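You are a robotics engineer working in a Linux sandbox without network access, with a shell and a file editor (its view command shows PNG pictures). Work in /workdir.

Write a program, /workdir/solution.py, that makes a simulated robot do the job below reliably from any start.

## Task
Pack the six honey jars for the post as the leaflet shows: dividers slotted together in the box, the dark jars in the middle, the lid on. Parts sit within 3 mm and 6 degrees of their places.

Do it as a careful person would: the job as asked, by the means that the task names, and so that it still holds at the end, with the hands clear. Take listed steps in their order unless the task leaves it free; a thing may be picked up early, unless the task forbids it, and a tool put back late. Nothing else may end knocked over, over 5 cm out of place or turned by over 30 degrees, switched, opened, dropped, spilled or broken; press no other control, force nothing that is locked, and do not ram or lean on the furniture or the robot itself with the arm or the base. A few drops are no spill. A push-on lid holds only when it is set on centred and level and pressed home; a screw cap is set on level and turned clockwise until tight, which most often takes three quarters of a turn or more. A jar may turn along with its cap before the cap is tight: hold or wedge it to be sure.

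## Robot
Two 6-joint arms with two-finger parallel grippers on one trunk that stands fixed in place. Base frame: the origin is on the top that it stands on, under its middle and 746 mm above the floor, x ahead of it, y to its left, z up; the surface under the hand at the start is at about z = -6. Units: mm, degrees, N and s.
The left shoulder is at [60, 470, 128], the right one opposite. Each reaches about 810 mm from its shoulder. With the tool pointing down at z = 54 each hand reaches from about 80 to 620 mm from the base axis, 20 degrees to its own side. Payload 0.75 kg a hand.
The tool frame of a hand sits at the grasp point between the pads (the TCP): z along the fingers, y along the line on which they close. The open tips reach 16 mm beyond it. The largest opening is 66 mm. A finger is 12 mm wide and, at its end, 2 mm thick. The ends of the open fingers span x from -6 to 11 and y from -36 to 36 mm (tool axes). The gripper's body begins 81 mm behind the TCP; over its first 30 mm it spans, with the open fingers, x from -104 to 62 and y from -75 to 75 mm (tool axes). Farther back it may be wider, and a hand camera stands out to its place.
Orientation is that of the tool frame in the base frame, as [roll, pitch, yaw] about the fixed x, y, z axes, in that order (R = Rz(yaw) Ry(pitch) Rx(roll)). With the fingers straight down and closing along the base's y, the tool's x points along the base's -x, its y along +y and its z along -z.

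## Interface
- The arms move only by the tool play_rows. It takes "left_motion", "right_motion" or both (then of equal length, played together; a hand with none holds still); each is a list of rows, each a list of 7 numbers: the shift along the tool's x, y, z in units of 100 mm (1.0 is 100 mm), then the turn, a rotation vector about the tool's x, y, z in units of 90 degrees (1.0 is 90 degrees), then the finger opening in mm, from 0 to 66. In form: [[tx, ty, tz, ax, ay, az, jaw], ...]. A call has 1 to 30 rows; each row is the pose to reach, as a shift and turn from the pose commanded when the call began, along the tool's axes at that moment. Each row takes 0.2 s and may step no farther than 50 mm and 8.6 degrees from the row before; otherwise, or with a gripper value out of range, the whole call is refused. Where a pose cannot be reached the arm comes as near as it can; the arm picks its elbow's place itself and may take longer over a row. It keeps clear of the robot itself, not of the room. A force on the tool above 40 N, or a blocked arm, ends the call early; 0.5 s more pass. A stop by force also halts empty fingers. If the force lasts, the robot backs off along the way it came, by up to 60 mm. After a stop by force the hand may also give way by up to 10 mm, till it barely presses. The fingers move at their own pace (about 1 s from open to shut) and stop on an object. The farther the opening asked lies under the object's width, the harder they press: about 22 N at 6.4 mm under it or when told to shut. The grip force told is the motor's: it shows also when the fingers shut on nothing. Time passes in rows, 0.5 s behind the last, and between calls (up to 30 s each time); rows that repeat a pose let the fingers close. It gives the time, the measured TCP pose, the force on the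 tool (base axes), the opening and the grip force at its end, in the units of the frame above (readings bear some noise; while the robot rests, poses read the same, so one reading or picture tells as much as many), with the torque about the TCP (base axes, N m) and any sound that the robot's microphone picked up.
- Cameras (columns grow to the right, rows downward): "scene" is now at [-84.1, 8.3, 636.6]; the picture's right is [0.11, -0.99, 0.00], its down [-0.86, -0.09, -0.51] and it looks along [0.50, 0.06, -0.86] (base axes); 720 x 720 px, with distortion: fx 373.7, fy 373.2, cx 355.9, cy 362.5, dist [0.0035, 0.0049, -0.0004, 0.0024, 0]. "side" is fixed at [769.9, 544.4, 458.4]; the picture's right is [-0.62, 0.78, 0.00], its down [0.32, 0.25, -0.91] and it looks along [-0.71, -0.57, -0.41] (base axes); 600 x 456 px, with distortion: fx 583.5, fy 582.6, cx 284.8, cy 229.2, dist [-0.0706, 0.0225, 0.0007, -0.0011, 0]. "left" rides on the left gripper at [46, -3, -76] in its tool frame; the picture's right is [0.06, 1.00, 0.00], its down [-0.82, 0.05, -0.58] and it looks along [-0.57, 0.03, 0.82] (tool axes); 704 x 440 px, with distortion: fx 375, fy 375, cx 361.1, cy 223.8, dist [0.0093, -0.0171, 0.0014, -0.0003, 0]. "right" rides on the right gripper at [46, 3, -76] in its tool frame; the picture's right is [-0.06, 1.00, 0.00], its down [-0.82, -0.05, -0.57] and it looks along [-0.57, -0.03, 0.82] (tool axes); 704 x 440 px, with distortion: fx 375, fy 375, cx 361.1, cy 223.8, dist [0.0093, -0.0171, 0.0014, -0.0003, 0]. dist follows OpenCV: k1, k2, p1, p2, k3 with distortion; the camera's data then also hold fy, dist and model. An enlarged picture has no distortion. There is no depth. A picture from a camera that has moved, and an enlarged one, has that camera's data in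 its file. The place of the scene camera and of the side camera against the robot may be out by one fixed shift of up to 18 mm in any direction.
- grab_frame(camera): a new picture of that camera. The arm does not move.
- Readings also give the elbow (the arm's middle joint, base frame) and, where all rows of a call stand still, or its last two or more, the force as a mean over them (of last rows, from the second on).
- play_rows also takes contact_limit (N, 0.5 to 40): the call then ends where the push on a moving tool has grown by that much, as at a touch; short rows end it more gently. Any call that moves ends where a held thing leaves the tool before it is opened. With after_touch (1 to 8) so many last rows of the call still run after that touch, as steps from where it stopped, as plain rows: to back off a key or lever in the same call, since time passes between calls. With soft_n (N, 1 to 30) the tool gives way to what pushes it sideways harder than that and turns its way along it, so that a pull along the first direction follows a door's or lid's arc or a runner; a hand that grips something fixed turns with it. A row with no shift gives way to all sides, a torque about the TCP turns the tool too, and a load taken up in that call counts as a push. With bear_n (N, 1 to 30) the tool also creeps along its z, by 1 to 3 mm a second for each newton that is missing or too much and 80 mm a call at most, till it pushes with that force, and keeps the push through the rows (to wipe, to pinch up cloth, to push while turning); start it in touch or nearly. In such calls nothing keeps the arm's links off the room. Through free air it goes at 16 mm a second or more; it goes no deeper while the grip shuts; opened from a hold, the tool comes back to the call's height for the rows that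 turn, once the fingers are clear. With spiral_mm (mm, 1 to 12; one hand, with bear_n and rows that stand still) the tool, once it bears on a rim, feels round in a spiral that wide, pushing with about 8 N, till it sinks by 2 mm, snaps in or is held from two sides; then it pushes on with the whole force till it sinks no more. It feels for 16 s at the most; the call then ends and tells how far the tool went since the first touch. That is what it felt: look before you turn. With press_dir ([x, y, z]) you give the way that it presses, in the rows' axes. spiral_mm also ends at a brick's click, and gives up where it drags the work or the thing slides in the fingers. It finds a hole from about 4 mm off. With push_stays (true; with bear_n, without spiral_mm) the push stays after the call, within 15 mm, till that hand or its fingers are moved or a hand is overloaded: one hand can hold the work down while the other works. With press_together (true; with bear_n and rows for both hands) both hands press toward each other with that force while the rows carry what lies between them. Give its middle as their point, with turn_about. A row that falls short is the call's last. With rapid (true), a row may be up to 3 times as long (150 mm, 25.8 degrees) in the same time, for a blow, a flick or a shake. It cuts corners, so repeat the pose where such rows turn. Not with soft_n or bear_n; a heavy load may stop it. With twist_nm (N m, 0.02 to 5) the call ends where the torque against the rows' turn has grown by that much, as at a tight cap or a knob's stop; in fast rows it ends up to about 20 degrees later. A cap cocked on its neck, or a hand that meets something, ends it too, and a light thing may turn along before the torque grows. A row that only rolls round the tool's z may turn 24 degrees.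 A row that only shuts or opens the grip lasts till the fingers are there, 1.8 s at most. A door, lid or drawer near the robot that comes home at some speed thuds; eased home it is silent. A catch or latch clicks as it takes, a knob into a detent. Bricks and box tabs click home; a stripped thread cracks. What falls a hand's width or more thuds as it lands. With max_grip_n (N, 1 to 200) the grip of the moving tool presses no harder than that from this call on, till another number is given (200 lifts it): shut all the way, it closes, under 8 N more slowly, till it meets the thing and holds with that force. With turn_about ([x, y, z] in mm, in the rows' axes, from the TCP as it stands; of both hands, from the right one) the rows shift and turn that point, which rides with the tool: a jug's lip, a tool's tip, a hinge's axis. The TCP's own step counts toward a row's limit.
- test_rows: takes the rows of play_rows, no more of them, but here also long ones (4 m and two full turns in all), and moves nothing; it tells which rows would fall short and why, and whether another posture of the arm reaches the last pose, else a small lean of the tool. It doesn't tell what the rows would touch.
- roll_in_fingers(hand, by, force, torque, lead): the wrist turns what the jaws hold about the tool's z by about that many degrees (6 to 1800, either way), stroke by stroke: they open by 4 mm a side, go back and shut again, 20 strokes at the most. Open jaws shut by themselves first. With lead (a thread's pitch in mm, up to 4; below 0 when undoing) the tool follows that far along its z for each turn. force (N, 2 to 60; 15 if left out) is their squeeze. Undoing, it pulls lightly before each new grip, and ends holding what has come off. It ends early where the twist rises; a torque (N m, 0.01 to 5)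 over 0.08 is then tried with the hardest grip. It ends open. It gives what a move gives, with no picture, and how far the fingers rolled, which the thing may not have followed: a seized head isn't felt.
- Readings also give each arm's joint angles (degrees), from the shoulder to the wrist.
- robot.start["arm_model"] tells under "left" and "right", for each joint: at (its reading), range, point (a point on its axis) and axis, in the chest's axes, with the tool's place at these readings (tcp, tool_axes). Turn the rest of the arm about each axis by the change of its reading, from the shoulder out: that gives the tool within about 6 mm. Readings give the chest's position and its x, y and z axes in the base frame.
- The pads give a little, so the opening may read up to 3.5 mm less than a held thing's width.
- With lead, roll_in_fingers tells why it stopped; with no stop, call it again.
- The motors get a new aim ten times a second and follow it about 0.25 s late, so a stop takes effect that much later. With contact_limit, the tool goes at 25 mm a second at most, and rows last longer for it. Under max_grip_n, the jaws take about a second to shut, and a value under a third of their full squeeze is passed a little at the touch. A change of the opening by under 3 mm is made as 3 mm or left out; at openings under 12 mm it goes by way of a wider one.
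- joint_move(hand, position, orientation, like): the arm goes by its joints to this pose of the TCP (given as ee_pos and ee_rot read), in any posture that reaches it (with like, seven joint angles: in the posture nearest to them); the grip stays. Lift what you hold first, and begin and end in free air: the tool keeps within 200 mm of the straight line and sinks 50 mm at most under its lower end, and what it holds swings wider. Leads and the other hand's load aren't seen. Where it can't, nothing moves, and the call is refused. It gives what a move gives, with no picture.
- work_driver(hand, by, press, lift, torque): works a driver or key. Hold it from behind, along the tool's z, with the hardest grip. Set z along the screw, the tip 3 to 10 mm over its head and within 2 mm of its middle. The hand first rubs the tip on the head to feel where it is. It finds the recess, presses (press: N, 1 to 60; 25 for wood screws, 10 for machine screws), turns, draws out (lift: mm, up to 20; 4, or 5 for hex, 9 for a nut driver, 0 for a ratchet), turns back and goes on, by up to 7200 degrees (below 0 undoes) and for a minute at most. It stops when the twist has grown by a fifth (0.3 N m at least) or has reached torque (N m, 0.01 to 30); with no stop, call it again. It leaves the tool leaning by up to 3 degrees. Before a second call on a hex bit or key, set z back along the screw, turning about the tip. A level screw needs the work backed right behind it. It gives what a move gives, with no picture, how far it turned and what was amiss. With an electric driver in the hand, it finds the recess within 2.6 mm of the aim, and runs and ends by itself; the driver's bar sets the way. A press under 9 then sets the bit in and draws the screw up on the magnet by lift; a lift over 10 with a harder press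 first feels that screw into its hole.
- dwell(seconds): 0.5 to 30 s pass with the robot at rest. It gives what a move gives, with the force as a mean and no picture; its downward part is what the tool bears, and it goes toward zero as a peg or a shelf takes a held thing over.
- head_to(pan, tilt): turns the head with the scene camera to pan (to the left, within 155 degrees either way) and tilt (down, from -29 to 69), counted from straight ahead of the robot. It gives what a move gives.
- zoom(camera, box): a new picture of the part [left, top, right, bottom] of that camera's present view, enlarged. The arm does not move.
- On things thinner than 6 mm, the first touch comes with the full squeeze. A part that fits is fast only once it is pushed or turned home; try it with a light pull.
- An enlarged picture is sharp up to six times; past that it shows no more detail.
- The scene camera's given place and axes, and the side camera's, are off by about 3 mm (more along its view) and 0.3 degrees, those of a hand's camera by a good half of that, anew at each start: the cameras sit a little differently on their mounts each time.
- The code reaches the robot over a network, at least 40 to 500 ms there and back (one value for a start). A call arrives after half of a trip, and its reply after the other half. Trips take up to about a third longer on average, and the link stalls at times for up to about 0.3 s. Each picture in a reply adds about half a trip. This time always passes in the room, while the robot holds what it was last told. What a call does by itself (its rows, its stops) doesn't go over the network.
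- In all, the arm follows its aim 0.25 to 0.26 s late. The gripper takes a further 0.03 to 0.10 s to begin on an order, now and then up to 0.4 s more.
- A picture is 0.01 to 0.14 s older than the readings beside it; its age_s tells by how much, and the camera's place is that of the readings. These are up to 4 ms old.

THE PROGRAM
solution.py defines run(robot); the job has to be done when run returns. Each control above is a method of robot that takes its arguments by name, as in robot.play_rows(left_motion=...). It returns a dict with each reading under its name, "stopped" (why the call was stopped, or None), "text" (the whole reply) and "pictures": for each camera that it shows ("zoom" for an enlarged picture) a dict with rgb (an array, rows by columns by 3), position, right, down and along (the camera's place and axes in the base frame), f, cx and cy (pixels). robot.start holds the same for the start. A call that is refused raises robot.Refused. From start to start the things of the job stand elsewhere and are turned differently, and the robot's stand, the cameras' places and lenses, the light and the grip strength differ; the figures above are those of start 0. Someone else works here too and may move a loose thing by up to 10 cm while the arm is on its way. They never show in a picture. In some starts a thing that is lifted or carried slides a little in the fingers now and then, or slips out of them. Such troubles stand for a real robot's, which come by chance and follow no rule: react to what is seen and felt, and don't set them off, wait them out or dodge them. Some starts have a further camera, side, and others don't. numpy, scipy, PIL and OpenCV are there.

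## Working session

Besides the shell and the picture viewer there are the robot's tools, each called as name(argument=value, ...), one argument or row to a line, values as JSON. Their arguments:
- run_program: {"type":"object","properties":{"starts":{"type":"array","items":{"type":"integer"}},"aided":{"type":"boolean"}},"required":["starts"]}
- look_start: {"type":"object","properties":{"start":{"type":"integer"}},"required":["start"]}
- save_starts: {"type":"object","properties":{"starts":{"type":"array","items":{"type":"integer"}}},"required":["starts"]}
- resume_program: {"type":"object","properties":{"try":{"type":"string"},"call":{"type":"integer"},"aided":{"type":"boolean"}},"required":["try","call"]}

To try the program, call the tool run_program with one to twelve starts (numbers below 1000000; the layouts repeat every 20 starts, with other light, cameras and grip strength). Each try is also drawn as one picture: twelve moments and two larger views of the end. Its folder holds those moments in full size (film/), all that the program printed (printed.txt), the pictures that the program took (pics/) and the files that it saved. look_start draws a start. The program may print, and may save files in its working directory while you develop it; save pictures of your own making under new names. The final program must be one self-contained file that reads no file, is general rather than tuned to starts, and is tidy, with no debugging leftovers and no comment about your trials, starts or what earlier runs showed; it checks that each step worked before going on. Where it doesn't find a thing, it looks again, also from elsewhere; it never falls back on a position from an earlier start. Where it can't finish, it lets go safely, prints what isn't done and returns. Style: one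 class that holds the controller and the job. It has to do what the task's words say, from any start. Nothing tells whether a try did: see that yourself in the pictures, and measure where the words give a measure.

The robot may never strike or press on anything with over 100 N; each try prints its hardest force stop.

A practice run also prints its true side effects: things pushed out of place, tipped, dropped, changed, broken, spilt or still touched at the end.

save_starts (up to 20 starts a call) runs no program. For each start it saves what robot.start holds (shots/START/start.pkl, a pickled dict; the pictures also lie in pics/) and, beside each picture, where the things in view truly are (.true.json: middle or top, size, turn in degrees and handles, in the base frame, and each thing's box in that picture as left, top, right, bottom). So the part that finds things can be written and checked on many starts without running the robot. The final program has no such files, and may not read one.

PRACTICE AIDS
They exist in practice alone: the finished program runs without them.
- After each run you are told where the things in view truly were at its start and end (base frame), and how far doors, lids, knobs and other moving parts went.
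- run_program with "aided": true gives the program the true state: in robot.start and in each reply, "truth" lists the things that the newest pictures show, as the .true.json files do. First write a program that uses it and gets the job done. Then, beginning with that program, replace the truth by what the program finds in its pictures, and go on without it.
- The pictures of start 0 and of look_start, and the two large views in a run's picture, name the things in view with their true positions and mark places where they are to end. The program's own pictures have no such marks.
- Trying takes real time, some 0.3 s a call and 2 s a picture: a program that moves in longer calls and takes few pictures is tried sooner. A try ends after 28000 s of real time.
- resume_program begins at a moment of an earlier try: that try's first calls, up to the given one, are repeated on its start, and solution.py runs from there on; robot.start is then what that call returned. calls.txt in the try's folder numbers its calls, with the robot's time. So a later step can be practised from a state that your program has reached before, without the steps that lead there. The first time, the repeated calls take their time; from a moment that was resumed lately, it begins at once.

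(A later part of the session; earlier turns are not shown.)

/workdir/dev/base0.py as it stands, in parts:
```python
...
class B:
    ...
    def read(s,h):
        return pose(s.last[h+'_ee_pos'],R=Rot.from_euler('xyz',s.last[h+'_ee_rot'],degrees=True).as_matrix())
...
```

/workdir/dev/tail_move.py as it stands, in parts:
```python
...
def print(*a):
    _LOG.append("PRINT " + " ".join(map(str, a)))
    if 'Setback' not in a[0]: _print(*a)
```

```bash
cd /workdir && cat src/40_see.py
```

```text
    # ------------------------------------------------------------ pictures

    def view_of(self, picture, hand=None, near=False):
        """A picture with its camera model and the robot masked, scaled to the grey top unless it is `near`."""
        axes = np.transpose([picture["right"], picture["down"], picture["along"]])
        mount = frame(picture["position"], Rotation.from_matrix(axes).as_matrix())
        if hand:
            if self.arm[hand].mount is None:
                self.arm[hand].mount = inverse(self.read_pose(hand)) @ mount
            mount = self.arm[hand].mount
        image = np.asarray(picture["rgb"], np.float32)
        view = SimpleNamespace(hand=hand, mount=mount, centre=np.array([picture["cx"], picture["cy"]]),
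                               focal=np.array([picture["f"], picture.get("fy", picture["f"])]),
                               dist=np.array(picture.get("dist", np.zeros(5)), float), traits=None)
        if hand or "scene" not in self.white:
            smooth = cv2.blur(image, (5, 5))
            if hand:
                colours = smooth[::6, ::6].reshape(-1, 3)
            else:
                top = np.mgrid[-100:380:8, -320:320:8, 0:1].reshape(3, 1, -1).T
                colours = cv2.remap(smooth, self.project(view, top).astype(np.float32), None, cv2.INTER_NEAREST)[:, 0]
            level = colours.mean(1)
            grey = (np.ptp(colours, axis=1) < 0.25 * level) & (level > 0.6 * np.percentile(level, 80))
            self.white[hand or "scene"] = (np.median(colours[grey], 0) if grey.sum() > 50 and not near
                                           else np.full(3, max(np.percentile(level, 85), 20)))
        view.image = (image / self.white[hand or "scene"]).astype(np.float32)
        view.clear = ~(self.finger_mask(view) if hand else self.arm_mask(view))
        return view

    def cover(self, view, hulls):
        mask = np.zeros(view.image.shape[:2], np.uint8)
        for points in hulls:
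            pixels = np.clip(self.project(view, points), -9000, 9000).astype(np.int32)
            cv2.fillConvexPoly(mask, cv2.convexHull(pixels), 1)
        return mask

    def finger_hulls(self, hand):
        return [apply(self.pose[hand], (part + Y * self.width(hand) / 2) * [1, side, 1])
                for part in (FINGER_WEDGE, FINGER_KNUCKLE) for side in (1, -1)]

    def finger_mask(self, view):
        mask = self.cover(view, self.finger_hulls(view.hand))
        smooth = cv2.blur(view.image, (5, 5))
        black = (smooth.max(2) < 0.4) & (np.ptp(smooth, axis=2) < 0.06)
        mask |= cv2.dilate(mask, np.ones((15, 15))) & black
        return cv2.dilate(mask, np.ones((7, 7))) > 0

    def arm_mask(self, view):
        hulls, cube = [], corners([-32] * 3, [32] * 3)
        for hand in HANDS:
            tool, _, points = self.forward(hand, self.arm[hand].joints)
            points = points + self.pose[hand][:3, 3] - tool[:3, 3]
            hulls += [np.vstack([cube + points[a], cube + points[b]]) for a, b in ((1, 2), (2, 4))]
            hulls += [apply(self.pose[hand], corners(*part)) for part in HAND_BLOCKS] + self.finger_hulls(hand)
        return cv2.dilate(self.cover(view, hulls), np.ones((9, 9))) > 0

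    def hand_view(self, hand, near=True):
        return self.view_of(self.robot.grab_frame(camera=hand)["pictures"][hand], hand, near)

    def take_overview(self):
        self.overview = self.view_of(self.robot.grab_frame(camera="scene")["pictures"]["scene"])
        self.closer = []

    def close_view(self, middle, radius):
        """An enlarged scene picture of a ball."""
        points = middle + compass(8) * radius
        pixels = self.project(self.overview, points)
        size = np.array(self.overview.clear.shape[::-1])
        half = int(np.clip(np.ptp(pixels, axis=0).max() / 2, size.min() / 12, size.min() / 2))
        u, v = np.clip((pixels.min(0) + pixels.max(0)) / 2, half, size - half).astype(int).tolist()
        reply = self.robot.zoom(camera="scene", box=[u - half, v - half, u + half, v + half])
        return self.view_of(reply["pictures"]["zoom"])

    def view_round(self, middle, radius):
        """An enlarged view of a ball; one taken since the last overview serves again if it holds it."""
        for view in self.closer:
            pixels = self.project(view, middle + compass(8) * (radius + 8))
            if np.all((pixels > 0) & (pixels < view.clear.shape[::-1])) and np.ptp(pixels[:, 0]) > len(view.clear) / 4:
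                return view
        self.closer.append(self.close_view(middle, max(radius + 15, 130)))
        return self.closer[-1]

    def box_view(self):
        return self.view_round(apply(self.pose["box"], Z * BOX_H), SHAPES["lid"].radius)

    # ------------------------------------------------------------ finding things

    def traits(self, view, points):
        """Log brightness, log R/B and log G/R at a grid of points; like no colour where they don't show."""
        if view.traits is None:
            logs = np.log(cv2.GaussianBlur(view.image, (0, 0), 0.4 + view.focal[0] / 1200) + 0.04)
            view.traits = np.dstack([logs.mean(2), logs[..., 0] - logs[..., 2], logs[..., 1] - logs[..., 0]])
            view.traits[~view.clear] = (0, 0, 3)
        pixels = self.project(view, points).astype(np.float32)
        return cv2.remap(view.traits, pixels, None, cv2.INTER_LINEAR, borderValue=(0, 0, 3))

    def likeness(self, view, kind, poses, patches=None):
        """How well the picture's colours agree (0 to 1) with a part at each of `poses`.

        What is seen edge-on or lies behind a known jar counts as undecided.
        """
        poses, eye = np.reshape(poses, (-1, 4, 4)), self.camera_pose(view)[:3, 3]
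        rotations, origins = poses[:, :3, :3].transpose(0, 2, 1), poses[:, None, :3, 3]
        jars = np.reshape([apply(self.world(name), Z * 42) - eye for name in self.shape if kind_of(name) in JARS], (-1, 3))
        samples, lights = [], []
        for spot in SHAPES[kind].patches[:patches]:
            points, normals = origins + spot.points @ rotations, spot.normals @ rotations
            traits = self.traits(view, points) - (1 - np.maximum(normals[..., 2:], 0)) * SHADE
            far = dot(points - eye, points - eye)[..., None]
            hidden = (far > dot(jars, jars)) & (dot(jars, jars) - ((points - eye) @ jars.T) ** 2 / far < 28 ** 2)
            facing = np.maximum(dot(normals, unit(eye - origins)), 0) ** 2
            weights = facing * ~hidden.any(2) / (facing.sum(1, keepdims=True) + 0.15)
            samples.append((spot, traits, weights))
            if spot.present:
                lights.append(dot(traits[..., 0] - COLOURS[spot.colour][0][0], weights))
        light = np.clip(np.mean(lights, 0), -0.4, 0.3)[:, None, None] * X
        score = np.ones(len(poses))
        for spot, traits, weights in samples:
            share = 0.55 + dot(resemblance(traits - light, spot.colour) - 0.55, weights)
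            score *= share if spot.present else 1 - share
        return score

    def candidates(self, view, kind, resting):
        """The likeliest poses, by colour, of a part that rests in a given way."""
        model, step = SHAPES[kind], 4 if kind in JARS else 7
        grid, spot = self.ground(step), model.patches[0]
        near = resemblance(self.traits(view, grid + apply(resting.poses[0], model.middle)), spot.colour) > 0.3
        grid = grid[depth_in(~near) * step < model.radius]
        if not len(grid):
            return []
        shifts = np.zeros((len(grid), 4, 4))
        shifts[:, :3, 3] = grid
        scores = np.hstack([[self.likeness(view, kind, pose + part) for pose in resting.poses]
                            for part in np.array_split(shifts, len(grid) // 2000 + 1)])
        found = []
        while len(found) < 8 and scores.max() > 0.08:
            i, j = np.unravel_index(scores.argmax(), scores.shape)
            self.log("candidate", kind, grid[j], i, scores[i, j])  # DEV
            found.append(resting.poses[i] + shifts[j])
            scores[:, np.linalg.norm(grid - grid[j], axis=1) < 30] = 0
        return found

    def ground(self, step):
        """A grid of points on the top, as far as the hands reach."""
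        x, y = np.mgrid[GROUND[0]:GROUND[2]:step, GROUND[1]:GROUND[3]:step]
        return np.dstack([x, y, np.full(x.shape, self.level)])

    def confirm(self, view, name, guesses, doubt, least, passes=1, samples=12):
        """Fits a part from each of `guesses` and keeps it in mind if its edges are really there."""
        best = (least, None)
        for guess in guesses:
            self.remember(name, guess)
            for _ in range(passes):
                share, count = self.fit([(view, [name])], {name: doubt})[view.hand or "scene", name]
                if share < 0.3:
                    break
            if share > best[0] and count >= samples:
                best = (share, self.pose[name])
            if best[0] > 0.88:
                break
        self.forget(name)
        if best[1] is not None:
            self.remember(name, best[1])
        return best[1] is not None

    def along_sight(self, view, pose, doubt, depth):
        """Adds to the uncertainty of a pose so much along the line on which a view sees it."""
        along = np.r_[depth * unit((self.camera_pose(view) - pose)[:3, 3]) @ pose[:3, :3], 0, 0, 0]
        return np.linalg.cholesky(doubt @ doubt.T + np.outer(along, along))

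    def home_in(self, view, kind, guess, resting):
        """Takes a closer look at a guess. Where the part may lean, poses round it are tried too."""
        if not self.lacking(kind) or (kind in JARS and self.taken(kind, guess)):
            return
        name, model = self.new_name(kind), SHAPES[kind]
        middle, doubt, guesses = apply(guess, model.middle), about(model.middle, resting.doubt), [guess]
        if not view.hand:
            view = self.view_round(middle, model.radius)
        if not resting.steady:
            back = unit(self.camera_pose(view)[:3, 3] - middle)
            poses = np.array([frame(back * self.random.uniform(-15, 75)) @ stepped(guess, doubt @ step)
                              for step in self.random.normal(size=(600, 6))])
            guesses += list(poses[np.argsort(-self.likeness(view, kind, poses))[:8]])
            doubt = self.along_sight(view, guess, 0.6 * doubt, 15)
        if self.confirm(view, name, guesses, doubt, resting.least, passes=2 if resting.steady else 3, samples=36):
            if self.likeness(view, kind, self.pose[name], 1)[0] < 0.25:
                self.forget(name)

    def loose(self, kind):
        return [name for name in self.held_by(None) if name.startswith(f"{kind} loose")]

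    def new_name(self, kind):
        return f"{kind} loose {len(self.loose(kind))}"

    def lacking(self, kind):
        """Whether fewer loose things of a kind are known than there must be."""
        empty = [place for place in PLACES if kind_of(place) == kind and place not in self.pose]
        return len(self.loose(kind)) < (len(empty) if kind in HANDLING else 1)

    def taken(self, kind, pose):
        """Whether a known part fills the middle of one at this pose."""
        middle = apply(pose, SHAPES[kind].middle)[None]
        return any(distance_to_block(apply(inverse(self.world(name)), middle), *part) < 6
                   for name, model in self.shape.items() if kind_of(name) in HANDLING for part in model.blocks)

    def search(self, view, kind):
        """Locates the loose things of a kind, and of its family; the likelier ways to rest come first."""
        if kind in CARDS:
            return self.search_rack(view)
        for resting, kind in itertools.product(RESTS[kind], JARS if kind in JARS else [kind]):
            for guess in self.candidates(view, kind, resting) if self.lacking(kind) else ():
                self.home_in(view, kind, guess, resting)

    def search_rack(self, view):
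        """Locates the dividers that stand in the holders on their board."""
        if any(map(self.lacking, CARDS)):
            self.search(view, "board")
        for board in map(self.world, self.loose("board")):
            near = view if view.hand else self.view_round(board[:3, 3], SHAPES["board"].radius)
            board = board @ upright([0, 0, BOARD_T], 0 if board[0, 1] > 0 else 180)
            for slot, kind in enumerate(("long", "short", "short")):
                guess = board @ frame(Y * (-5 - RACK_PITCH * slot))
                if self.lacking(kind) and not self.taken(kind, guess):
                    self.confirm(near, self.new_name(kind), [guess], [6, 1, 0.5, 1, 0.1, 0.5], 0.6)

    def seek(self, kind):
        """Names of the loose things of a kind. If none is known, the hands go and look round."""
        for hand, (ahead, aside, inward) in itertools.product(HANDS, LOOKOUTS):
            if self.loose(kind):
                break
            self.clear_hands()
            if kind != "box":
                self.calibrate(hand)
            self.move(hand, fingers_down([ahead, SIDE[hand] * aside, 200], -SIDE[hand] * inward) @ frame(rotation=turn(Y * -15)))
            self.search(self.hand_view(hand, near=False), kind)
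            self.take_overview()
            self.search(self.overview, kind)
        self.clear_hands()
        if not self.loose(kind):
            raise RuntimeError(f"no {TITLES[kind]} is to be seen")
        return self.loose(kind)

    def box_covered(self):
        lids = [name for name in self.shape if kind_of(name) == "lid"]
        return any(np.linalg.norm((self.world(lid) - self.pose["box"])[:2, 3]) < 130 for lid in lids)

    def find_box(self):
        """Locates the box where it was last, or else anywhere; its ends keep their meaning."""
        last = self.pose.get("box")
        if last is not None:
            share, _ = self.fit([(self.box_view(), ["box"])], {"box": [4, 4, 0.1, 0.02, 0.02, 3]})["scene", "box"]
            if share > 0.75:
                return
            self.pose["box"] = last
            if self.box_covered():
                return
        self.search(self.overview, "box")
        found = self.pose[self.seek("box")[0]]
        self.forget(*self.loose("box"))
        if last is not None:
            found = last @ upright(step_between(last, found)[:3] * [1, 1, 0], wrapped(yaw_of(found) - yaw_of(last), 180))
        self.remember("box", found)
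        self.closer = []
        self.fit([(self.box_view(), ["box"])], {"box": [8, 8, 8, 0.3, 0.3, 3] if last is None else [8, 8, 0.1, 0.02, 0.02, 3]})
        self.level = self.pose["box"][2, 3]

    def inspect(self, place):
        """Sees whether a place in the box is filled. A part that sits there wrongly counts as loose."""
        view, pose = self.box_view(), self.pose["box"] @ PLACES[place]
        guesses = [pose] + ([self.world(place)] if place in self.pose else [])
        self.forget(place)
        for kind in JARS if kind_of(place) in JARS else [kind_of(place)]:
            name, how = self.new_name(kind), HANDLING[kind]
            doubt = [0.7, 0.4, 1.5, 0.7, 1, 0.3] if kind in CARDS else [1.5, 1.5, 2, 1, 1, kind == "lid"]
            if (kind in CARDS or self.likeness(view, kind, pose, 1)[0] > 0.4) and self.confirm(view, name, guesses, doubt, 0.55):
                miss = step_between(pose, self.pose[name])
                self.log("in box", place, kind, miss, tilt_of(self.pose[name]))  # DEV
                if kind == kind_of(place) and abs(miss[2]) < how.seated and tilt_of(self.pose[name]) < 4:
                    self.forget(*(self.loose(kind) if kind == "lid" else [name]))
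                    self.remember(place, pose, "box")
                    self.fit([(view, [place])], {place: how.play})
                return

    def map_ground(self):
        """Maps the space round each point of the top, and how high things that aren't known may rise."""
        grid = self.ground(CELL)
        traits = self.traits(self.overview, grid)
        seen = self.in_sight(self.overview, grid.reshape(-1, 3)).reshape(grid.shape[:2])
        even = cv2.morphologyEx(traits[..., 0], cv2.MORPH_GRADIENT, np.ones((3, 3))) < 0.18
        bare = (resemblance(traits, "grey") > 0.3) & even & seen
        known = cv2.dilate(opened((resemblance(traits, "wood") > 0.1) | ~seen, 3), np.ones((7, 7)))
        regions = cv2.connectedComponents(opened(bare | known, 9))[1]
        main = np.bincount(regions[regions > 0], minlength=1).argmax()
        self.space, self.clutter = CELL * depth_in(bare), np.minimum(2 * CELL * depth_in(regions != main), 200)

    def concealed(self, place):
        """Whether a place is out of the scene camera's sight: a cell under the lid, a divider among jars."""
        if kind_of(place) in CARDS:
            return place in self.pose and any(kind_of(name) in JARS for name in self.held_by("box"))
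        return kind_of(place) in JARS and self.box_covered()

    def survey(self):
        """With the hands aside, finds the box, what is packed in it and what is still loose."""
        self.take_overview()
        jars = [(kind, self.pose[name]) for kind in JARS for name in self.loose(kind)]
        self.forget(*(name for name in self.held_by(None) if name != "box"))
        self.search(self.overview, "lid")
        self.find_box()
        for place in reversed(PLACES):
            if not self.concealed(place) and self.holder.get(place) not in HANDS:
                self.inspect(place)
        for kind, pose in jars:
            self.home_in(self.overview, kind, pose, JAR_RESTS[0])
        for kind in ("lid", "long", "light"):
            self.search(self.overview, kind)
        self.map_ground()
```

```bash
cd /workdir && cat src/50_job.py
```

```text
    # ------------------------------------------------------------ looking with the hands

    def calibrate(self, hand):
        """First look with a hand: where its camera sits, and how far the arm is off."""
        arm, side, middle = self.arm[hand], SIDE[hand], self.pose["box"][:3, 3]
        for aside, height in ((130, 170), (90, 140), (170, 200)):
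            if arm.calibrated:
                return
            spot = [max(middle[0], 170), middle[1] + side * aside, self.level + height]
            self.move(hand, fingers_down(spot, -side * 90), jaw=OPEN)
            picture = self.robot.grab_frame(camera=hand)["pictures"][hand]
            view = self.view_of(picture, hand, near=True)
            view.clear[:] = True
            self.remember("fingers", self.pose[hand], hand, fingers_shape(self.width(hand), arm.mount[:3, 3]))
            if self.fit([(view, ["fingers"])], {"fingers": [2, 2, 2, 0, 0, 0]})[hand, "fingers"][0] > 0.6:
                arm.mount = inverse(self.pose["fingers"]) @ arm.mount
            self.forget("fingers")
            view, doubt, expected = self.view_of(picture, hand, near=True), self.hand_doubt(hand), self.pose[hand]
            quality = self.fit([(view, list(self.shape))], {hand: doubt}, tries=160)
            arm.calibrated = overall(quality.values()) > 0.6 and quality[hand, "box"][1] > 40
            if arm.calibrated:
                self.learn_error(hand, doubt)
            else:
                self.pose[hand] = expected
        if not arm.calibrated:
            raise RuntimeError(f"the {hand} hand's camera does not find the box")

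    def look_at_part(self, hand, name):
        """Refines the poses of the hand and of the loose part under it."""
        view, doubt, before, kind = self.hand_view(hand), self.hand_doubt(hand), dict(self.pose), kind_of(name)
        lean = 0.3 if tilt_of(self.pose[name]) < 2 else 3
        for wider, least in ((1, 0.75), (4, 0.6)):
            if kind in CARDS:
                loose = [wider, 0.7, 0.5, 0.7, 0.2, 0.4]
            else:
                loose = about(SHAPES[kind].middle, [*[1.5 * wider] * 3, lean, lean, 0.5 * wider * (kind == "lid")])
                loose = self.along_sight(self.overview, self.pose[name], loose, 2 * lean)
            share, count = self.fit([(view, list(self.shape))], {hand: doubt, name: loose}, 24 * wider)[hand, name]
            if share > least and count >= 12:
                self.learn_error(hand, doubt)
                return
            self.pose.update(before)
        raise RuntimeError(f"the {TITLES[kind]} is no longer where it was seen")

    def look_at_load(self, hand, name, slide=1.5, twist=1.0):
        """Refines the poses of the box, the hand and the part in it, from both cameras.

        `slide` and `twist` tell how far the part may have sunk and turned between the pads.
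        """
        self.check_grip(hand, name)
        names, self.closer = [n for n in self.shape if n == "box" or self.holder[n]], []
        sightings = [(self.hand_view(hand), names), (self.box_view(), names)]
        doubt, before = self.hand_doubt(hand), dict(self.pose)
        least = 0.75 if kind_of(name) != "lid" else 0.45 * (self.world(name)[2, 3] > self.level + BOX_H)
        for moved, wider, tries in ((1, 1, 24), (8, 2.5, 80)):
            free = {hand: doubt, name: self.play_in_grip(name, slide * wider, twist * wider),
                    "box": [moved, moved, 0.1, 0.03, 0.03, 0.7 * moved],
                    **{n: HANDLING[kind_of(n)].play for n in self.held_by("box")}}
            quality = self.fit(sightings, free, tries)
            box, part = (overall([quality[hand, n], quality["scene", n]]) for n in ("box", name))
            if box >= least and part > 0.6:
                self.learn_error(hand, doubt)
                return
            self.pose.update(before)
        raise RuntimeError("the box has moved" if box < least else f"the {name} has shifted in the fingers")

    def play_in_grip(self, name, slide, twist):
        loose = [1.5, 0.8, slide, 0.8, twist, 0] if kind_of(name) in JARS else [1, 0.4, slide, 0.3, twist, 0.3]
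        return about(apply(inverse(self.pose[name]), PAD), loose)

    # ------------------------------------------------------------ planning

    def strain(self, hand, tool, lift):
        """Cost of working at a tool pose and above it: grows with its lean, near the arm's limits and the trunk."""
        lean = 180 - tilt_of(tool)
        joints = self.joints_for(hand, tool) if lean < 70 else None
        lifted = self.joints_for(hand, raised(tool, lift)) if joints is not None else None
        if lifted is None:
            return np.inf
        trunk = apply(inverse(tool), np.arange(20, 400, 20)[:, None] * Z)
        room = min(distance_to_block(trunk, *np.array(part)) for part in HAND_BLOCKS)
        roll = abs(joints[WRIST_ROLL])
        return (lean / 6 + max(0, 65 - joints[ELBOW]) ** 2 / 25 + 2 * max(0, 34 - lifted[ELBOW]) + max(0, 55 - room)
                + max(0, joints[ELBOW] - 135) + roll / 100 + max(0, roll - 60) / 8 + max(0, 45 - joints[WRIST_BEND]) / 2)

    def crowding(self, tool, opening, name):
        """Cost of the hand coming near the top or any thing but `name` at a tool pose."""
        finger = np.vstack([wires(FINGER_WEDGE, 16), FINGER_KNUCKLE]) + Y * opening / 2
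        body = (wires(corners(np.array(low) - 10, np.array(high) + 10), 7) for low, high in HAND_BLOCKS)
        points = apply(tool, np.vstack([finger, finger * [1, -1, 1], *body]))
        heights = points[:, 2] - self.level
        room = heights.min()
        if room < 2:
            return np.inf
        for other, model in self.shape.items():
            if other != name and np.linalg.norm((self.world(other) - tool)[:2, 3]) < 300:
                local = apply(inverse(self.world(other)), points)
                room = min([room, *(distance_to_block(local, *part) for part in model.blocks)])
        cells = np.clip((points[:, :2] - GROUND[:2]) / CELL, 0, np.array(self.clutter.shape) - 1).astype(int)
        return max(0, 7 - room) ** 2 + np.clip(np.max(self.clutter[tuple(cells.T)] - heights), 0, 60)

    def easiest(self, hand, name, pose, grip, openings, lift):
        """The cheapest way to hold a part at `pose`, among its symmetries and the fingers' `openings`."""
        best = SimpleNamespace(cost=np.inf)
        poses = [pose @ spin for spin in symmetries(name)]
        strains = [self.strain(hand, pose @ grip, lift) for pose in poses]
        for i, opening in itertools.product(np.argsort(strains), openings):
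            cost = strains[i] + openings[0] - opening
            if cost < best.cost:
                cost += self.crowding(poses[i] @ grip, opening, name)
            if cost < best.cost:
                best = SimpleNamespace(cost=cost, pose=poses[i], opening=opening)
        return best

    def free_spot(self, hand):
        """A bare place on the top, with space all round, between the trunk and this arm if possible."""
        grid = self.ground(CELL)
        away = np.linalg.norm((grid - self.arm[hand].points[0] * [1, 0.42, 0]) * [0.15, 0.5, 0], axis=2)
        worth = np.minimum(self.space, 60) - away
        return frame(grid[np.unravel_index(worth.argmax(), worth.shape)])

    def plan(self, name, place):
        """Chooses the hand, the grip and the goal for a part.

        A jar that has fallen over may first have to be stood up, or even to be laid, on a free spot.
        """
        how = HANDLING[kind_of(name)]
        goals = [(0, hand, how.grips, self.pose["box"] @ PLACES[place]) for hand in HANDS]
        if kind_of(name) in JARS and tilt_of(self.pose[name]) > 10:
            spots = {hand: self.free_spot(hand) for hand in HANDS}
            goals += [(50, hand, how.grips + SIDE_GRIPS, spots[hand]) for hand in HANDS]
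            if all(np.linalg.norm((spot - self.pose[name])[:3, 3]) > 130 for spot in spots.values()):
                goals += [(95, hand, SIDE_GRIPS, spots[hand] @ ON_SIDE) for hand in HANDS]
        best = SimpleNamespace(cost=np.inf)
        for detour, hand, choice, goal in goals:
            for grip in choice if detour < best.cost else ():
                take = self.easiest(hand, name, self.pose[name], grip.pose, grip.size + np.array(how.gaps), 70)
                cost = detour + grip.cost + take.cost
                if cost < best.cost:
                    put = self.easiest(hand, name, goal, grip.pose, [grip.size + LET_GO], how.clearance)
                    if cost + put.cost < best.cost:
                        best = SimpleNamespace(cost=cost + put.cost, hand=hand, grip=grip.pose, take=take, put=put,
                                               direct=not detour)
        if np.isinf(best.cost):
            raise RuntimeError(f"no hand reaches both the {place} and its place")
        self.log("plan", place, best.cost, best.take.cost, best.put.cost, best.hand, best.direct, best.take.opening, 180 - tilt_of(best.grip), best.grip[:3, 3], self.joints_for(best.hand, best.take.pose @ best.grip), self.joints_for(best.hand, best.put.pose @ best.grip))  # DEV
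        return best

    # ------------------------------------------------------------ handling parts

    def holds(self, hand, name):
        least, most = HANDLING[kind_of(name)].widths
        return least < self.width(hand) < most

    def check_grip(self, hand, name):
        if not self.holds(hand, name):
            raise RuntimeError(f"the {hand} hand does not hold the {name}")

    def pick(self, hand, name, grip, opening, place):
        """Takes a loose part; from then on it goes by the name of its place."""
        above = backed(self.pose[name] @ grip, 55)
        self.move(hand, raised(above, max(0, self.level + 125 - above[2, 3])), above, jaw=max(opening, 36))
        self.look_at_part(hand, name)
        self.move(hand, backed(self.pose[name] @ grip, 26), jaw=opening, pace=15)
        self.settle(hand, hand, backed(self.pose[name] @ grip, 26), [2, 1.2, 3, 1, 1, 1], rounds=4)
        self.look_at_part(hand, name)
        self.move(hand, self.pose[name] @ grip, pace=8)
        if not self.settle(hand, hand, self.pose[name] @ grip, [1.3, 0.6, 1.3, 0.7, 1, 0.7], rounds=6):
            if np.linalg.norm(step_between(self.pose[hand], self.pose[name] @ grip)[:3]) > 3.5:
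                raise RuntimeError(f"the fingers do not get round the {place}")
        self.set_jaw(hand, 0)
        self.remember(place, self.pose[name], hand)
        self.pose[place][1, 3] = 0
        self.forget(name)
        self.check_grip(hand, place)

    def tool_for(self, name, seat, height):
        """The tool pose that holds a part `height` over `seat`, a pose in the box's frame."""
        return self.pose["box"] @ raised(seat, height) @ inverse(self.pose[name])

    def underside(self, name):
        """Height of a part's lowest point over the top."""
        return apply(self.world(name), corners(*self.shape[name].blocks[0]))[:, 2].min() - self.level

    def carry(self, hand, name, seat, height):
        """Lifts a part over everything and brings it to `height` over `seat`."""
        rise = max(20, (66 if kind_of(name) in CARDS else 88) - self.underside(name))
        start, end = raised(self.pose[hand], rise), self.tool_for(name, seat, height)
        self.move(hand, raised(self.pose[hand], 20), pace=8, free_air=False)
        self.check_grip(hand, name)
        way = [start, raised(end, max(0, start[2, 3] - end[2, 3]))]
        self.move(hand, *(pose for pose in way if self.joints_for(hand, pose) is not None), end, pace=25)

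    def height_over(self, name, seat):
        """How far the highest corner of a part's underside is above its seat."""
        low, high = self.shape[name].blocks[0]
        self.log("miss", step_between(self.pose["box"] @ seat, self.world(name)), self.reading[f"{self.holder[name]}_wrist_force"])  # DEV
        return apply(inverse(self.pose["box"] @ seat) @ self.world(name), corners(low, high)[::2])[:, 2].max()

    def insert(self, hand, name, seat):
        """Lines a held part up just over the rim, dips it in and takes it down to its seat."""
        kind, rim = kind_of(name), BOX_H - seat[2, 3]
        how = HANDLING[kind]
        self.carry(hand, name, seat, how.clearance)
        self.look_at_load(hand, name, slide=4, twist=1.5 + 2 * self.setbacks)
        if kind not in CARDS:
            self.settle(hand, name, self.pose["box"] @ raised(seat, how.clearance), [1.5, 1.5, 4, 1.5, 1.5, 2])
        for _ in range(6):
            self.move(hand, self.tool_for(name, seat, rim + 7), pace=8)
            self.look_at_load(hand, name)
            self.settle(hand, name, self.pose["box"] @ raised(seat, rim - 1), how.tolerance, hover=5)
            self.dip(hand, name, self.height_over(name, seat) - rim + 6)
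            self.look_at_load(hand, name, twist=3)
            if self.height_over(name, seat) < rim - 2.5:
                break
        else:
            raise RuntimeError(f"the {name} does not go in")
        for push in (4, 10, 16):
            self.move(hand, self.tool_for(name, seat, 5), pace=5, free_air=False)
            if kind not in CARDS:
                self.look_at_load(hand, name)
                self.settle(hand, name, self.pose["box"] @ seat, how.tolerance, hover=4, rounds=6)
            self.dip(hand, name, min(self.height_over(name, seat), 8) + push)
            self.look_at_load(hand, name, twist=3)
            if self.height_over(name, seat) < 1 + push / 4:
                self.release(hand, name)
                return
        raise RuntimeError(f"the {name} does not go down to its seat")

    def set_down(self, hand, name, seat):
        """Puts a held part on the top, at a pose in the box's frame."""
        self.carry(hand, name, seat, 100)
        self.move(hand, self.tool_for(name, seat, 15), pace=15)
        self.settle(hand, name, self.pose["box"] @ raised(seat, 15), [3, 3, 3, 1.5, 1.5, 3], rounds=4)
        self.check_grip(hand, name)
        self.move(hand, self.tool_for(name, seat, -3), pace=4, free_air=False)
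        self.release(hand, name)
        self.remember(self.new_name(kind_of(name)), self.world(name))
        self.forget(name)

    def release(self, hand, name):
        """Stops pressing, opens the fingers a little and draws them out upward."""
        self.drive(hand, [self.arm[hand].joints], free_air=False)
        self.remember(name, self.world(name), "box")
        self.set_jaw(hand, self.width(hand) + LET_GO, rows=4)
        self.move(hand, raised(self.pose[hand], 28), pace=10, free_air=False)
        self.retreat(hand)

    def retreat(self, hand):
        """Lifts the hand over everything, drawing it towards its shoulder where it must."""
        pose = raised(self.pose[hand], max(0, self.level + 135 + 25 * len(self.held_by(hand)) - self.pose[hand][2, 3]))
        inward = unit((self.arm[hand].points[0] - pose[:3, 3]) * [1, 1, 0])
        for back in range(0, 100, 10):
            if self.joints_for(hand, frame(inward * back) @ pose) is not None:
                self.move(hand, frame(inward * back) @ pose)
                return

    def clear_hands(self):
        """Brings both hands aside, whatever they were doing; a part that is held stays held."""
        for hand in HANDS:
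            self.forget(*(name for name in self.held_by(hand) if not self.holds(hand, name)))
            if not self.held_by(hand) and self.arm[hand].jaw == 0:
                self.set_jaw(hand, self.width(hand) + LET_GO)
            if "box" in self.pose and self.pose[hand][2, 3] < self.level + 130 + 20 * len(self.held_by(hand)):
                self.retreat(hand)
            self.park(hand)

    # ------------------------------------------------------------ the job

    def fetch(self, place):
        """Picks up a part for a place: first one that lies on the box, last one that has fallen over."""
        def rank(name):
            x, y, _ = np.abs(apply(inverse(self.pose["box"]) @ self.pose[name], self.shape[name].middle))
            return x > BOX_L / 2 or y > BOX_W / 2, tilt_of(self.pose[name]) > 10

        names = sorted(self.seek(kind_of(place)), key=rank)
        name = names[self.setbacks // 3 % len(names)]
        plan = self.plan(name, place)
        while not self.arm[plan.hand].calibrated:
            self.clear_hands()
            self.calibrate(plan.hand)
            plan = self.plan(name, place)
        self.park(OTHER[plan.hand])
        self.pose[name] = plan.take.pose
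        self.pick(plan.hand, name, plan.grip, plan.take.opening, place)
        return plan

    def pack(self, place):
        """Brings a part to its place, or a step nearer to it."""
        hand, direct = self.holder.get(place), True
        if hand in HANDS:
            put = self.easiest(hand, place, self.pose["box"] @ PLACES[place], inverse(self.pose[place]),
                               [self.width(hand) + LET_GO], HANDLING[kind_of(place)].clearance)
            if np.isinf(put.cost):
                raise RuntimeError(f"the {hand} hand no longer reaches the box")
        else:
            plan = self.fetch(place)
            hand, put, direct = plan.hand, plan.put, plan.direct
        (self.insert if direct else self.set_down)(hand, place, inverse(self.pose["box"]) @ put.pose)

    def empty_hands(self):
        for hand in HANDS:
            for name in self.held_by(hand):
                pose = frame(Z * (self.world(name)[2, 3] - self.level - self.underside(name)), self.world(name)[:3, :3])
                self.set_down(hand, name, inverse(self.pose["box"]) @ self.free_spot(hand) @ pose)

    def unpacked(self):
        return [place for place in PLACES if self.holder.get(place) != "box"]

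    def advance(self):
        """One round of the job: looks at how things stand and does the next step, if there is one."""
        self.clear_hands()
        self.survey()
        self.done = not self.unpacked()
        if not self.done:
            place = self.unpacked()[0]
            self.log("=====", place)  # DEV
            if all(name == place for hand in HANDS for name in self.held_by(hand)):
                self.pack(place)
            else:
                self.empty_hands()

    def attempt(self, step):
        try:
            step()
            self.setbacks = 0
        except (RuntimeError, self.robot.Refused) as trouble:
            print(f"Setback: {trouble}")
            self.setbacks += 1

    def run(self):
        for _ in range(40):
            self.attempt(self.advance)
            if self.done:
                print("The jars are packed and the lid is on.")
                return
            if self.setbacks == 7:
                break
        for step in (self.clear_hands, self.empty_hands, self.clear_hands):
            self.attempt(step)
        print("Not done:", ", ".join(self.unpacked()) or "the last check")


def run(robot):
    HoneyPacker(robot).run()
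```

```bash
cd /workdir && ls runs | tail -30; cat dev/ev.py; python3 dev/ev.py '016*'
```

```text
012_start17
012_start18
012_start19
012_start20
012_start21
012_start23
012_start24
012_start28
012_start32
013_start1
013_start12
013_start17
013_start3
013_start4
013_start9
014_start26
014_start27
014_start28
014_start6
015_start41
015_start42
015_start43
015_start44
015_start45
015_start49
016_start50
016_start51
016_start52
016_start53
016_start54
import sys,re,numpy as np,glob
np.set_printoptions(precision=1,suppress=True,linewidth=200)
A=[]
for d in sorted(sum((glob.glob(f'/workdir/runs/{r}') for r in sys.argv[1:]),[])):
    txt=open(d+'/log.txt').read()
    L=[eval(m[2]) for m in re.finditer(r'\[(\d+)\] truth (.*)',txt)]
    B=[t for t in L if 'gift box' in t[0]]
    if not B: continue
    b=B[-1];a=np.radians(b[4]);R=np.array([[np.cos(a),np.sin(a)],[-np.sin(a),np.cos(a)]]);out=[]
    for nm,x,y,z in [('dark',0,26,17),('dark',0,-26,17)]+[('light',i*52,j*26,17) for i in(1,-1) for j in(1,-1)]+[('green',0,0,42.5)]:
        c=[np.r_[R@(np.array(t[1:3])-b[1:3])-[x,y],t[3]-b[3]-z] for t in L if t[0].startswith(nm)]
        c=[e for e in c if np.linalg.norm(e[:2])<12 and abs(e[2])<2]
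        out.append(np.linalg.norm(c[-1][:2]) if c else np.nan)
        if c and nm!='green':A.append(c[-1][:2])
    print(d.split('/')[-1],np.array(out))
A=np.array(A);print('rms',np.sqrt((A**2).mean(0)),'max',abs(A).max(0),np.percentile(np.linalg.norm(A,axis=1),[50,90,99]))
016_start50 [1.6 0.9 1.3 0.4 1.2 0.1 2. ]
016_start51 [1.  1.5 2.1 1.5 1.2 2.1 1.4]
016_start52 [0.7 1.3 1.1 0.7 0.4 0.9 0. ]
016_start53 [1.8 1.1 0.5 1.5 0.5 1.8 3.2]
016_start54 [0.2 1.3 1.4 1.9 0.4 1.1 1.4]
rms [0.8 0.9] max [1.9 1.9] [1.1 1.8 2.1]
```

```bash
cd /workdir && python3 dev/ev.py '012*' '014*' '015*'; cat dev/lg.sh; grep -n "=====\|SHOVE\|Setback" runs/016_start53/log.txt | cut -c1-200
```

```text
012_start14 [1.4 1.8 0.4 2.3 0.1 0.4 1. ]
012_start15 [0.7 2.3 2.  1.5 0.8 2.1 1. ]
012_start16 [1.8 0.7 0.4 1.2 0.9 1.4 0. ]
012_start17 [0.5 0.5 1.  0.5 1.2 1.2 2.2]
012_start18 [1.3 1.1 1.6 1.8 1.5 2.2 1. ]
012_start19 [3.5 1.8 1.1 1.  1.9 1.2 1.4]
012_start20 [1.2 1.  1.2 2.7 0.4 2.  1. ]
012_start21 [1.  0.3 1.4 0.6 1.4 0.6 1.4]
012_start23 [1.7 1.2 0.6 0.8 0.8 0.5 1.4]
012_start24 [2.3 1.3 0.8 0.3 1.6 0.6 1. ]
012_start28 [1.5 nan nan nan nan nan nan]
012_start32 [0.4 1.  0.9 1.6 1.1 0.2 1. ]
014_start26 [1.9 0.7 0.7 0.4 1.1 0.7 1. ]
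014_start27 [0.1 3.1 1.9 0.8 0.2 0.2 1. ]
014_start28 [1.1 1.1 1.1 1.9 1.5 0.2 1. ]
014_start6 [1.2 1.2 1.6 0.4 1.2 1.5 1. ]
015_start41 [1.  1.1 0.8 0.5 2.5 0.6 1. ]
015_start42 [0.7 3.1 nan 1.5 0.8 0.2 nan]
015_start43 [2.1 1.2 0.5 0.8 0.8 1.4 1. ]
015_start44 [0.3 1.9 1.5 1.3 0.3 1.5 0. ]
015_start45 [0.8 1.5 1.3 1.7 1.2 1.  1.4]
015_start49 [1.3 1.1 1.3 0.8 0.7 1.  0. ]
rms [1.  0.9] max [3.5 3. ] [1.1 1.9 3.1]
#!/bin/bash
# lg.sh run from to [extra exclude regex] [width]
grep -v -E "candidate|mean force|\] grip|fit#[0-9]+ [slr]:[a-z0-9]+=0\.[0-4][0-9]/[0-9]+ [a-z]+ loose|${4:-XXXX}" /workdir/runs/$1/log.txt | awk -F'[][ ]' -v a=$2 -v b=$3 '($2>=a && $2<=b) || /^PRINT/' | cut -c1-${5:-200}
80:[11 8] ===== long divider
86:[13 20] SHOVE long divider 41 52 9
90:PRINT Setback: the long divider is no longer where it was seen
134:[23 28] ===== long divider
208:[55 70] ===== short divider 1
219:[62 88] SHOVE box@short divider 1 7 51 13
303:[93 118] ===== short divider 2
378:[127 164] ===== dark jar 1
458:[169 215] ===== dark jar 2
471:[177 229] SHOVE box@dark jar 2 85 23 13
477:PRINT Setback: the box has moved
513:[190 241] ===== dark jar 2
578:[222 279] ===== light jar 1
587:[228 292] SHOVE box@light jar 1 11 57 1
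660:[261 327] ===== light jar 2
662:[261 327] SHOVE light jar 2 39 164 2
666:PRINT Setback: the light jar is no longer where it was seen
703:[269 337] ===== light jar 2
812:[320 397] ===== light jar 3
825:[328 412] SHOVE box@light jar 3 66 340 -3
831:PRINT Setback: the box has moved
875:[340 423] ===== light jar 3
942:[368 457] ===== light jar 4
944:[368 457] SHOVE light jar 4 61 225 -2
948:PRINT Setback: the light jar is no longer where it was seen
988:[375 465] ===== light jar 4
997:[381 477] SHOVE box@light jar 4 11 230 1
1079:[412 511] ===== lid on top
```

```bash
cd /workdir && awk '/===== lid/{f=1} f' runs/016_start53/log.txt | grep -v "candidate\|joints" | cut -c1-220 | tail -90
```

```text
[412 511] ===== lid on top
[412 511] plan lid on top 1.30 0.54 0.76 left True 24.00 0.00 [ 1.5 0. 73. ] [ 33.24 3.58 115.34 -4.48 63.84 -53.79] [ 72.04 32.13 68.48 -4.39 82.01 -60.96]
[414 515] fit#383 l:bo=0.96/23 l:lilo0=1.00/30 l:lija2=1.00/13 left[ 0.3 0.2 -0.4 -0.1 -0.2 0. ] lid loose 0[ 0.5 -0.3 0.4 -0. -0. 0. ]
[415 517] settle [-0.18 -0.36 0.32 -0.01 -0.14 0.01]
[416 517] fit#384 l:bo=1.00/5 l:lilo0=1.00/27 left[-0.1 0.1 0.1 -0. 0. -0. ] lid loose 0[-0. 0. 0.1 -0. -0. 0. ]
[417 520] settle [-0.14 0.88 1.24 0.03 0.09 0.08]
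[418 521] settle [-0.48 0.08 -0.64 0.06 -0.2 0.06]
[423] truth ('green box lid', 214.0, -3.0, 119.0, -128.0, 0)
[424 530] fit#385 l:bo=0.00/0 l:lionto=1.00/21 s:bo=0.61/53 s:lija3=1.00/2 s:lionto=1.00/90 left[ 0. -0.2 -0.1 -0.1 -0. -0. ] lid on top[ 0.2 -0.1 0.1 0. -0.1 0. ] box[ 0. -0. 0. 0. 0. -0.]
[424 530] settle [-1.58 2.65 2.95 0.61 -0.03 -0.15]
[425 532] settle [-1.02 -1.64 -0.54 0.05 0.3 0.03]
[426 533] settle [ 0.27 -0.16 -2.15 0.34 -0. 0.05]
[428] truth ('green box lid', 219.0, -4.0, 85.0, -128.0, 1)
[429 535] fit#386 l:bo=0.00/0 l:lionto=1.00/21 s:bo=0.65/45 s:lionto=1.00/86 left[-0. 0.3 -0.1 -0. -0. -0. ] lid on top[ 0. 0. -0. -0. 0. 0.] box[-0.1 -0. 0. 0. 0. 0.1]
[429 535] settle [ 0.96 -0.99 -3.79 0.33 -0.3 0.04]
[430 537] settle [-0.62 -0.46 -0.94 0.25 -0.25 0.02]
[430 537] miss [ 1.17 1.31 20.94 0.31 -0.12 -0.02] [-2.6, 10.7, -1.2]
[432] truth ('green box lid', 217.0, -5.0, 73.0, -128.0, 1)
[433 538] fit#387 l:bo=0.00/0 l:lionto=1.00/21 s:bo=1.00/27 s:lionto=1.00/88 left[-0. -0.1 -0.1 -0. -0.1 -0. ] lid on top[ 0. -0. -0. 0. -0. 0.] box[-0.1 0. 0. -0. -0. 0. ]
[433 538] miss [ 0.65 0.55 11.21 -0.46 0.38 -0.06] [-1.5, 4.4, 2.0]
[435] truth ('green box lid', 217.0, -4.0, 66.0, -128.0, 0)
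[436 540] fit#388 l:bo=0.00/0 l:lionto=1.00/21 s:bo=0.96/24 s:lionto=1.00/87 left[ 0.1 -0.1 -0.2 -0. 0. 0. ] lid on top[ 0. -0. 0. 0. 0. -0.] box[ 0.2 -0. 0. 0. -0. -0. ]
[436 540] settle [-0.49 -0.06 0.05 0.59 -0.14 -0.12]
[436 540] miss [ 0.93 0.74 3.95 -0.21 -0.11 0.12] [4.0, -14.2, 0.1]
[438] truth ('green box lid', 217.0, -5.0, 62.0, -128.0, 0)
[439 542] fit#389 l:bo=0.00/0 l:lionto=1.00/21 s:bo=0.96/24 s:lionto=1.00/87 left[ 0. -0.1 -0. -0.1 -0. -0. ] lid on top[ 0.2 0.2 0. 0.1 -0.2 0. ] box[-0. -0.1 0. 0. 0. -0. ]
[439 542] miss [ 1.58 1.28 0.02 -0.26 -0.14 0.1 ] [-5.0, 13.7, 3.4]
[445] truth ('green box lid', 218.0, -6.0, 62.0, -128.0, 0)
[445] truth ('light honey jar', 206.0, -60.0, 36.0, 122.0, 0)
[446 552] fit#390 s:bo=0.96/24 box[ 0.2 -0. 0. -0. 0. -0. ]
[446 552] fit#391 s:lilo0=1.00/144 lid loose 0[-2. -1.7 -0.1 0.3 0.1 0.1]
[446 552] in box lid on top lid [-2.01 -1.75 -0.12 0.26 0.1 0.14] 0.15
[446 552] fit#392 s:lionto=1.00/144 lid on top[-2. -1.8 -0.1 0.2 0.1 0.1]
PRINT The jars are packed and the lid is on.
```

```bash
cd /workdir && cat > dev/ev2.py <<'EOF'
import sys,re,numpy as np,glob
np.set_printoptions(precision=1,suppress=True,linewidth=220)
A=[];Lid=[]
for d in sorted(sum((glob.glob(f'/workdir/runs/{r}') for r in sys.argv[1:]),[])):
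    txt=open(d+'/log.txt').read()
    last={}
    for m in re.finditer(r'in box (\w+ jar \d|lid on top) \w+ \[([^\]]*)\]',txt):
        last.setdefault(m[1],[]).append(np.array(m[2].split(),float))
    if not last: continue
    print(d.split('/')[-1],' '.join(str(np.round(np.mean(v[-2:],0)[:2],1)) for k,v in sorted(last.items())))
    for k,v in last.items():
        (Lid if 'lid' in k else A).append(np.mean(v[-2:],0)[:2])
for A in (np.array(A),np.array(Lid)):
    print(len(A),'rms',np.sqrt((A**2).mean(0)),'max',abs(A).max(0),np.percentile(np.linalg.norm(A,axis=1),[50,90,99,100]))
EOF
python3 dev/ev2.py '012*' '014*' '015*' '016*'; grep -h "in box" runs/012_start19/log.txt | tail -12
```

```text
014_start26 [-0.4 -0.4] [0.1 0.8] [-0.5 -0.1] [-0.1 -1.7] [ 0.1 -0.3] [-0.4 -1.5] [ 0.6 -0.4]
014_start27 [-0.1 -1.1] [0.3 1.3] [-0.8  0.2] [-1.2 -2.3] [-0.1 -0.5] [ 0.1 -1.1] [-0.2  1.1]
014_start28 [-0.1 -1.1] [ 1.  -0.2] [-0.4  0.2] [ 0.3 -1.1] [-0.6 -0.4] [ 0.2 -1.9] [ 0.3 -0.4]
014_start6 [-0.4 -0.9] [0.2 1.3] [-0.6 -0.3] [-0.5 -1.6] [-0.6 -0.9] [-0.4 -0.5] [-0.7 -1. ]
015_start41 [-2.3  0.1] [-1.   0.3] [0.6 1.1] [-0.6 -0.6] [-0.  -1.1] [-1.2  0.9] [-0.9 -0.4]
015_start42 [ 2.2 -2.1] [ 0.1 -1.3] [-0.1 -0.3] [ 0.8 -0.7] [1.3 0.1]
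015_start43 [-1.5 -0.2] [0.7 0.2] [-1.3 -0. ] [-1.5 -0.4] [-0.5 -0. ] [-0.9 -1.4] [-0.7 -1.3]
015_start44 [-0.6 -1.9] [ 0.  -0.4] [-0.8 -0.2] [-0.9 -1.1] [ 0.2 -0.8] [-0.1 -1.1] [ 0.1 -0.8]
015_start45 [-0.4 -0.8] [-0.6  1. ] [-0.8 -0.2] [-0.4 -1.7] [-1.3 -1.2] [-1.8 -1.1] [-0.5 -1. ]
015_start49 [-1.4  0.8] [-0.5  1.1] [-0.   0.3] [-0.1  0.2] [0.6 0.5] [-0.6 -0.4] [0.6 0. ]
016_start50 [-0.2 -1. ] [-0.6 -0.4] [-0.6 -1.4] [ 0.5 -0.3] [-0.7 -1.4] [ 0.8 -0.8] [ 1.4 -0. ]
016_start51 [-0.7 -1.4] [ 0.4 -0.5] [-0.6 -0.5] [-0.4 -1.8] [-0.3 -1.2] [ 0.2 -1.5] [-1.3  0.3]
016_start52 [-0.9 -0.9] [-0.4 -0.2] [-0.1 -0. ] [0.8 0.4] [ 0.7 -0.7] [ 0.7 -0.5] [ 1.4 -0.2]
016_start53 [-0.7 -1.4] [ 0.3 -1.4] [-2.  -1.8] [ 1.2 -1.3] [ 0.9 -0.9] [ 1.1 -0.7] [1.  0.1]
016_start54 [-0.4 -0. ] [-1.1  0.1] [0.2 1. ] [-1.8  0.6] [-0.4 -2.1] [-1. -1.] [ 0.  -0.9]
89 rms [0.8 1. ] max [2.3 2.3] [1.1 1.8 2.7 3.1]
14 rms [0.8 0.7] max [2.  1.8] [0.9 1.5 2.5 2.7]
[327 452] in box light jar 3 [-0.32 -1.87 -1.06 -1.01 0.74 0. ]
[327 452] in box light jar 2 [ 0.03 -0.98 -0.49 -0.16 -0.07 0. ]
[327 452] in box light jar 1 [ 0.71 -1.36 -0.03 -0.67 -0.02 -0. ]
[327 452] in box dark jar 2 [-1.83 -0.08 0.46 -1.06 -0.49 0. ]
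[327 452] in box dark jar 1 [-0. 0.41 -0.61 -0.77 0.04 -0. ]
[359 496] in box light jar 4 [-0.37 -0.96 -1.79 -0.17 0.43 0. ]
[359 496] in box light jar 3 [-0.32 -1.94 -1.43 -0.94 0.72 0. ]
[359 496] in box light jar 2 [ 0.05 -0.81 -0.45 -0.07 -0.12 -0. ]
[359 496] in box light jar 1 [ 0.77 -1.55 -0.42 -0.64 -0.01 0. ]
[359 496] in box dark jar 2 [-2.01 0.15 0.46 -0.84 -0.27 0. ]
[359 496] in box dark jar 1 [-0.13 0.62 -0.21 -0.77 0.15 0. ]
[424 576] in box lid on top [-0.32 -0.86 -0.03 0.29 -0.05 -0.09]
```

```bash
cd /workdir && cat dev/tail.py; ls runs/016_start53; python3 - <<'EOF'
import json,glob
f=sorted(glob.glob('/workdir/shots/0/**/*.true.json',recursive=True))[0]
print(f, json.dumps(json.load(open(f)))[:1200])
EOF
```

```text
# ---- development logging
import pickle, traceback, time
np.set_printoptions(precision=2, suppress=True, linewidth=200)
_LOG, _FITS, _PICS = [], [], []
def _log(self, *a):
    _LOG.append(f"[{getattr(self.robot,'n',0)} {self.reading['time_s']:.0f}] " + " ".join(" ".join((f"{x:.2f}" if isinstance(x, float) else str(x)).split()) for x in a))
HoneyPacker.log = _log
_fit, _view = HoneyPacker.fit, HoneyPacker.view_of
def _view2(self, picture, hand=None, near=False):
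    v = _view(self, picture, hand, near); v.n = getattr(self.robot,'n',0); v.white = self.white[hand or 'scene']; return v
def _fit2(self, sightings, free, tries=24):
    before = dict(self.pose)
    q = _fit(self, sightings, free, tries)
    _FITS.append(dict(before=before, after=dict(self.pose), holder=dict(self.holder), free=free, tries=tries,
        views=[({**{k: x for k, x in vars(v).items() if k not in ('image', 'traits', 'clear')}, 'clear': cv2.imencode('.png', v.clear.astype(np.uint8))[1]}, list(n)) for v, n in sightings]))
    self.log(f"fit#{len(_FITS)-1}", " ".join(f"{k[0][0]}:{''.join(w[:2] for w in k[1].split())}={v[0]:.2f}/{v[1]}" for k, v in q.items() if v[1] or (k[1] in free and self.holder.get(k[1]) != 'box')),
             *(f"{n}{step_between(before[n], self.pose[n]).round(1)}" for n in free if self.holder.get(n) != 'box' or len(free) == 1))
    return q
HoneyPacker.fit, HoneyPacker.view_of = _fit2, _view2
class _R:
    def __init__(s, r):
        s.r, s.n, s.start, s.Refused, s.truth = r, 0, r.start, r.Refused, {}
    def __getattr__(s, k):
        def f(**a):
            s.n += 1
            out = getattr(s.r, k)(**a)
            extra = {x: y for x, y in out.items() if x not in s.start and 'allow' not in x and 'mean' not in x and x not in ('truth','pictures')} if k == 'play_rows' else None
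            if out.get('stopped') or extra: _LOG.append(f"[{s.n}] !! {out.get('stopped')} {extra}")
            for t in out.get('truth') or []:
                key = (t['name'], *t['centre'], t.get('yaw'), t.get('tilt'))
                if key not in s.truth and 'shirt' not in key[0] and k != 'play_rows':
                    s.truth[key] = 1; _LOG.append(f"[{s.n}] truth {key}")
            return out
        return f
_print = print
def print(*a):
    _LOG.append("PRINT " + " ".join(map(str, a))); _print(*a)
def run(robot):
    t0 = time.time(); c0 = time.process_time()
    try:
        HoneyPacker(_R(robot)).run()
    except Exception:
        _LOG.append(traceback.format_exc()); _print(traceback.format_exc()[-200:])
    _print(f"real {time.time()-t0:.0f} cpu {time.process_time()-c0:.0f}")
    open('log.txt', 'w').write("\n".join(_LOG) + "\n"); pickle.dump(_FITS, open('fits.pkl', 'wb'))
calls.txt
film
film.png
fits.pkl
log.txt
pics
printed.txt
solution.py
/workdir/shots/0/pics/000_left.true.json {"time_s": 0.0, "things": [{"name": "honey gift box", "centre": [169.0, 65.0, 14.0], "size": [167.0, 115.0, 40.0], "yaw": 94.0, "tilt": 0, "foot_top_z": [-6.0, 34.0]}, {"name": "long card divider", "centre": [264.0, 277.0, 20.0], "size": [159.0, 3.0, 36.0], "yaw": -91.0, "tilt": 0, "foot_top_z": [2.0, 38.0]}, {"name": "short card divider", "centre": [164.0, 278.0, 20.0], "size": [107.0, 3.0, 36.0], "yaw": -91.0, "tilt": 0, "foot_top_z": [2.0, 38.0]}, {"name": "short card divider", "centre": [214.0, 278.0, 20.0], "size": [107.0, 3.0, 36.0], "yaw": -91.0, "tilt": 0, "foot_top_z": [2.0, 38.0]}, {"name": "green box lid", "centre": [352.0, 276.0, 40.0], "size": [177.0, 125.0, 77.0], "yaw": -91.0, "tilt": 0, "foot_top_z": [2.0, 79.0], "box": [447, -8, 729, 198]}, {"name": "light honey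 jar", "centre": [237.0, -133.0, 35.0], "size": [46.0, 46.0, 66.0], "yaw": 89.0, "tilt": 0, "foot_top_z": [2.0, 68.0]}, {"name": "light honey jar", "centre": [154.0, -214.0, 35.0], "size": [46.0, 46.0, 66.0], "yaw": 89.0, "tilt": 0, "foot_top_z": [2.0, 68.0]}, {"name": "light honey jar", "centre": [319.0, -134.0, 35.0], "size": [46.0, 46.0, 66.0], "yaw": 89.0, "tilt": 0, "foot_top_z": [2.0, 68.0], "box": [-4
```

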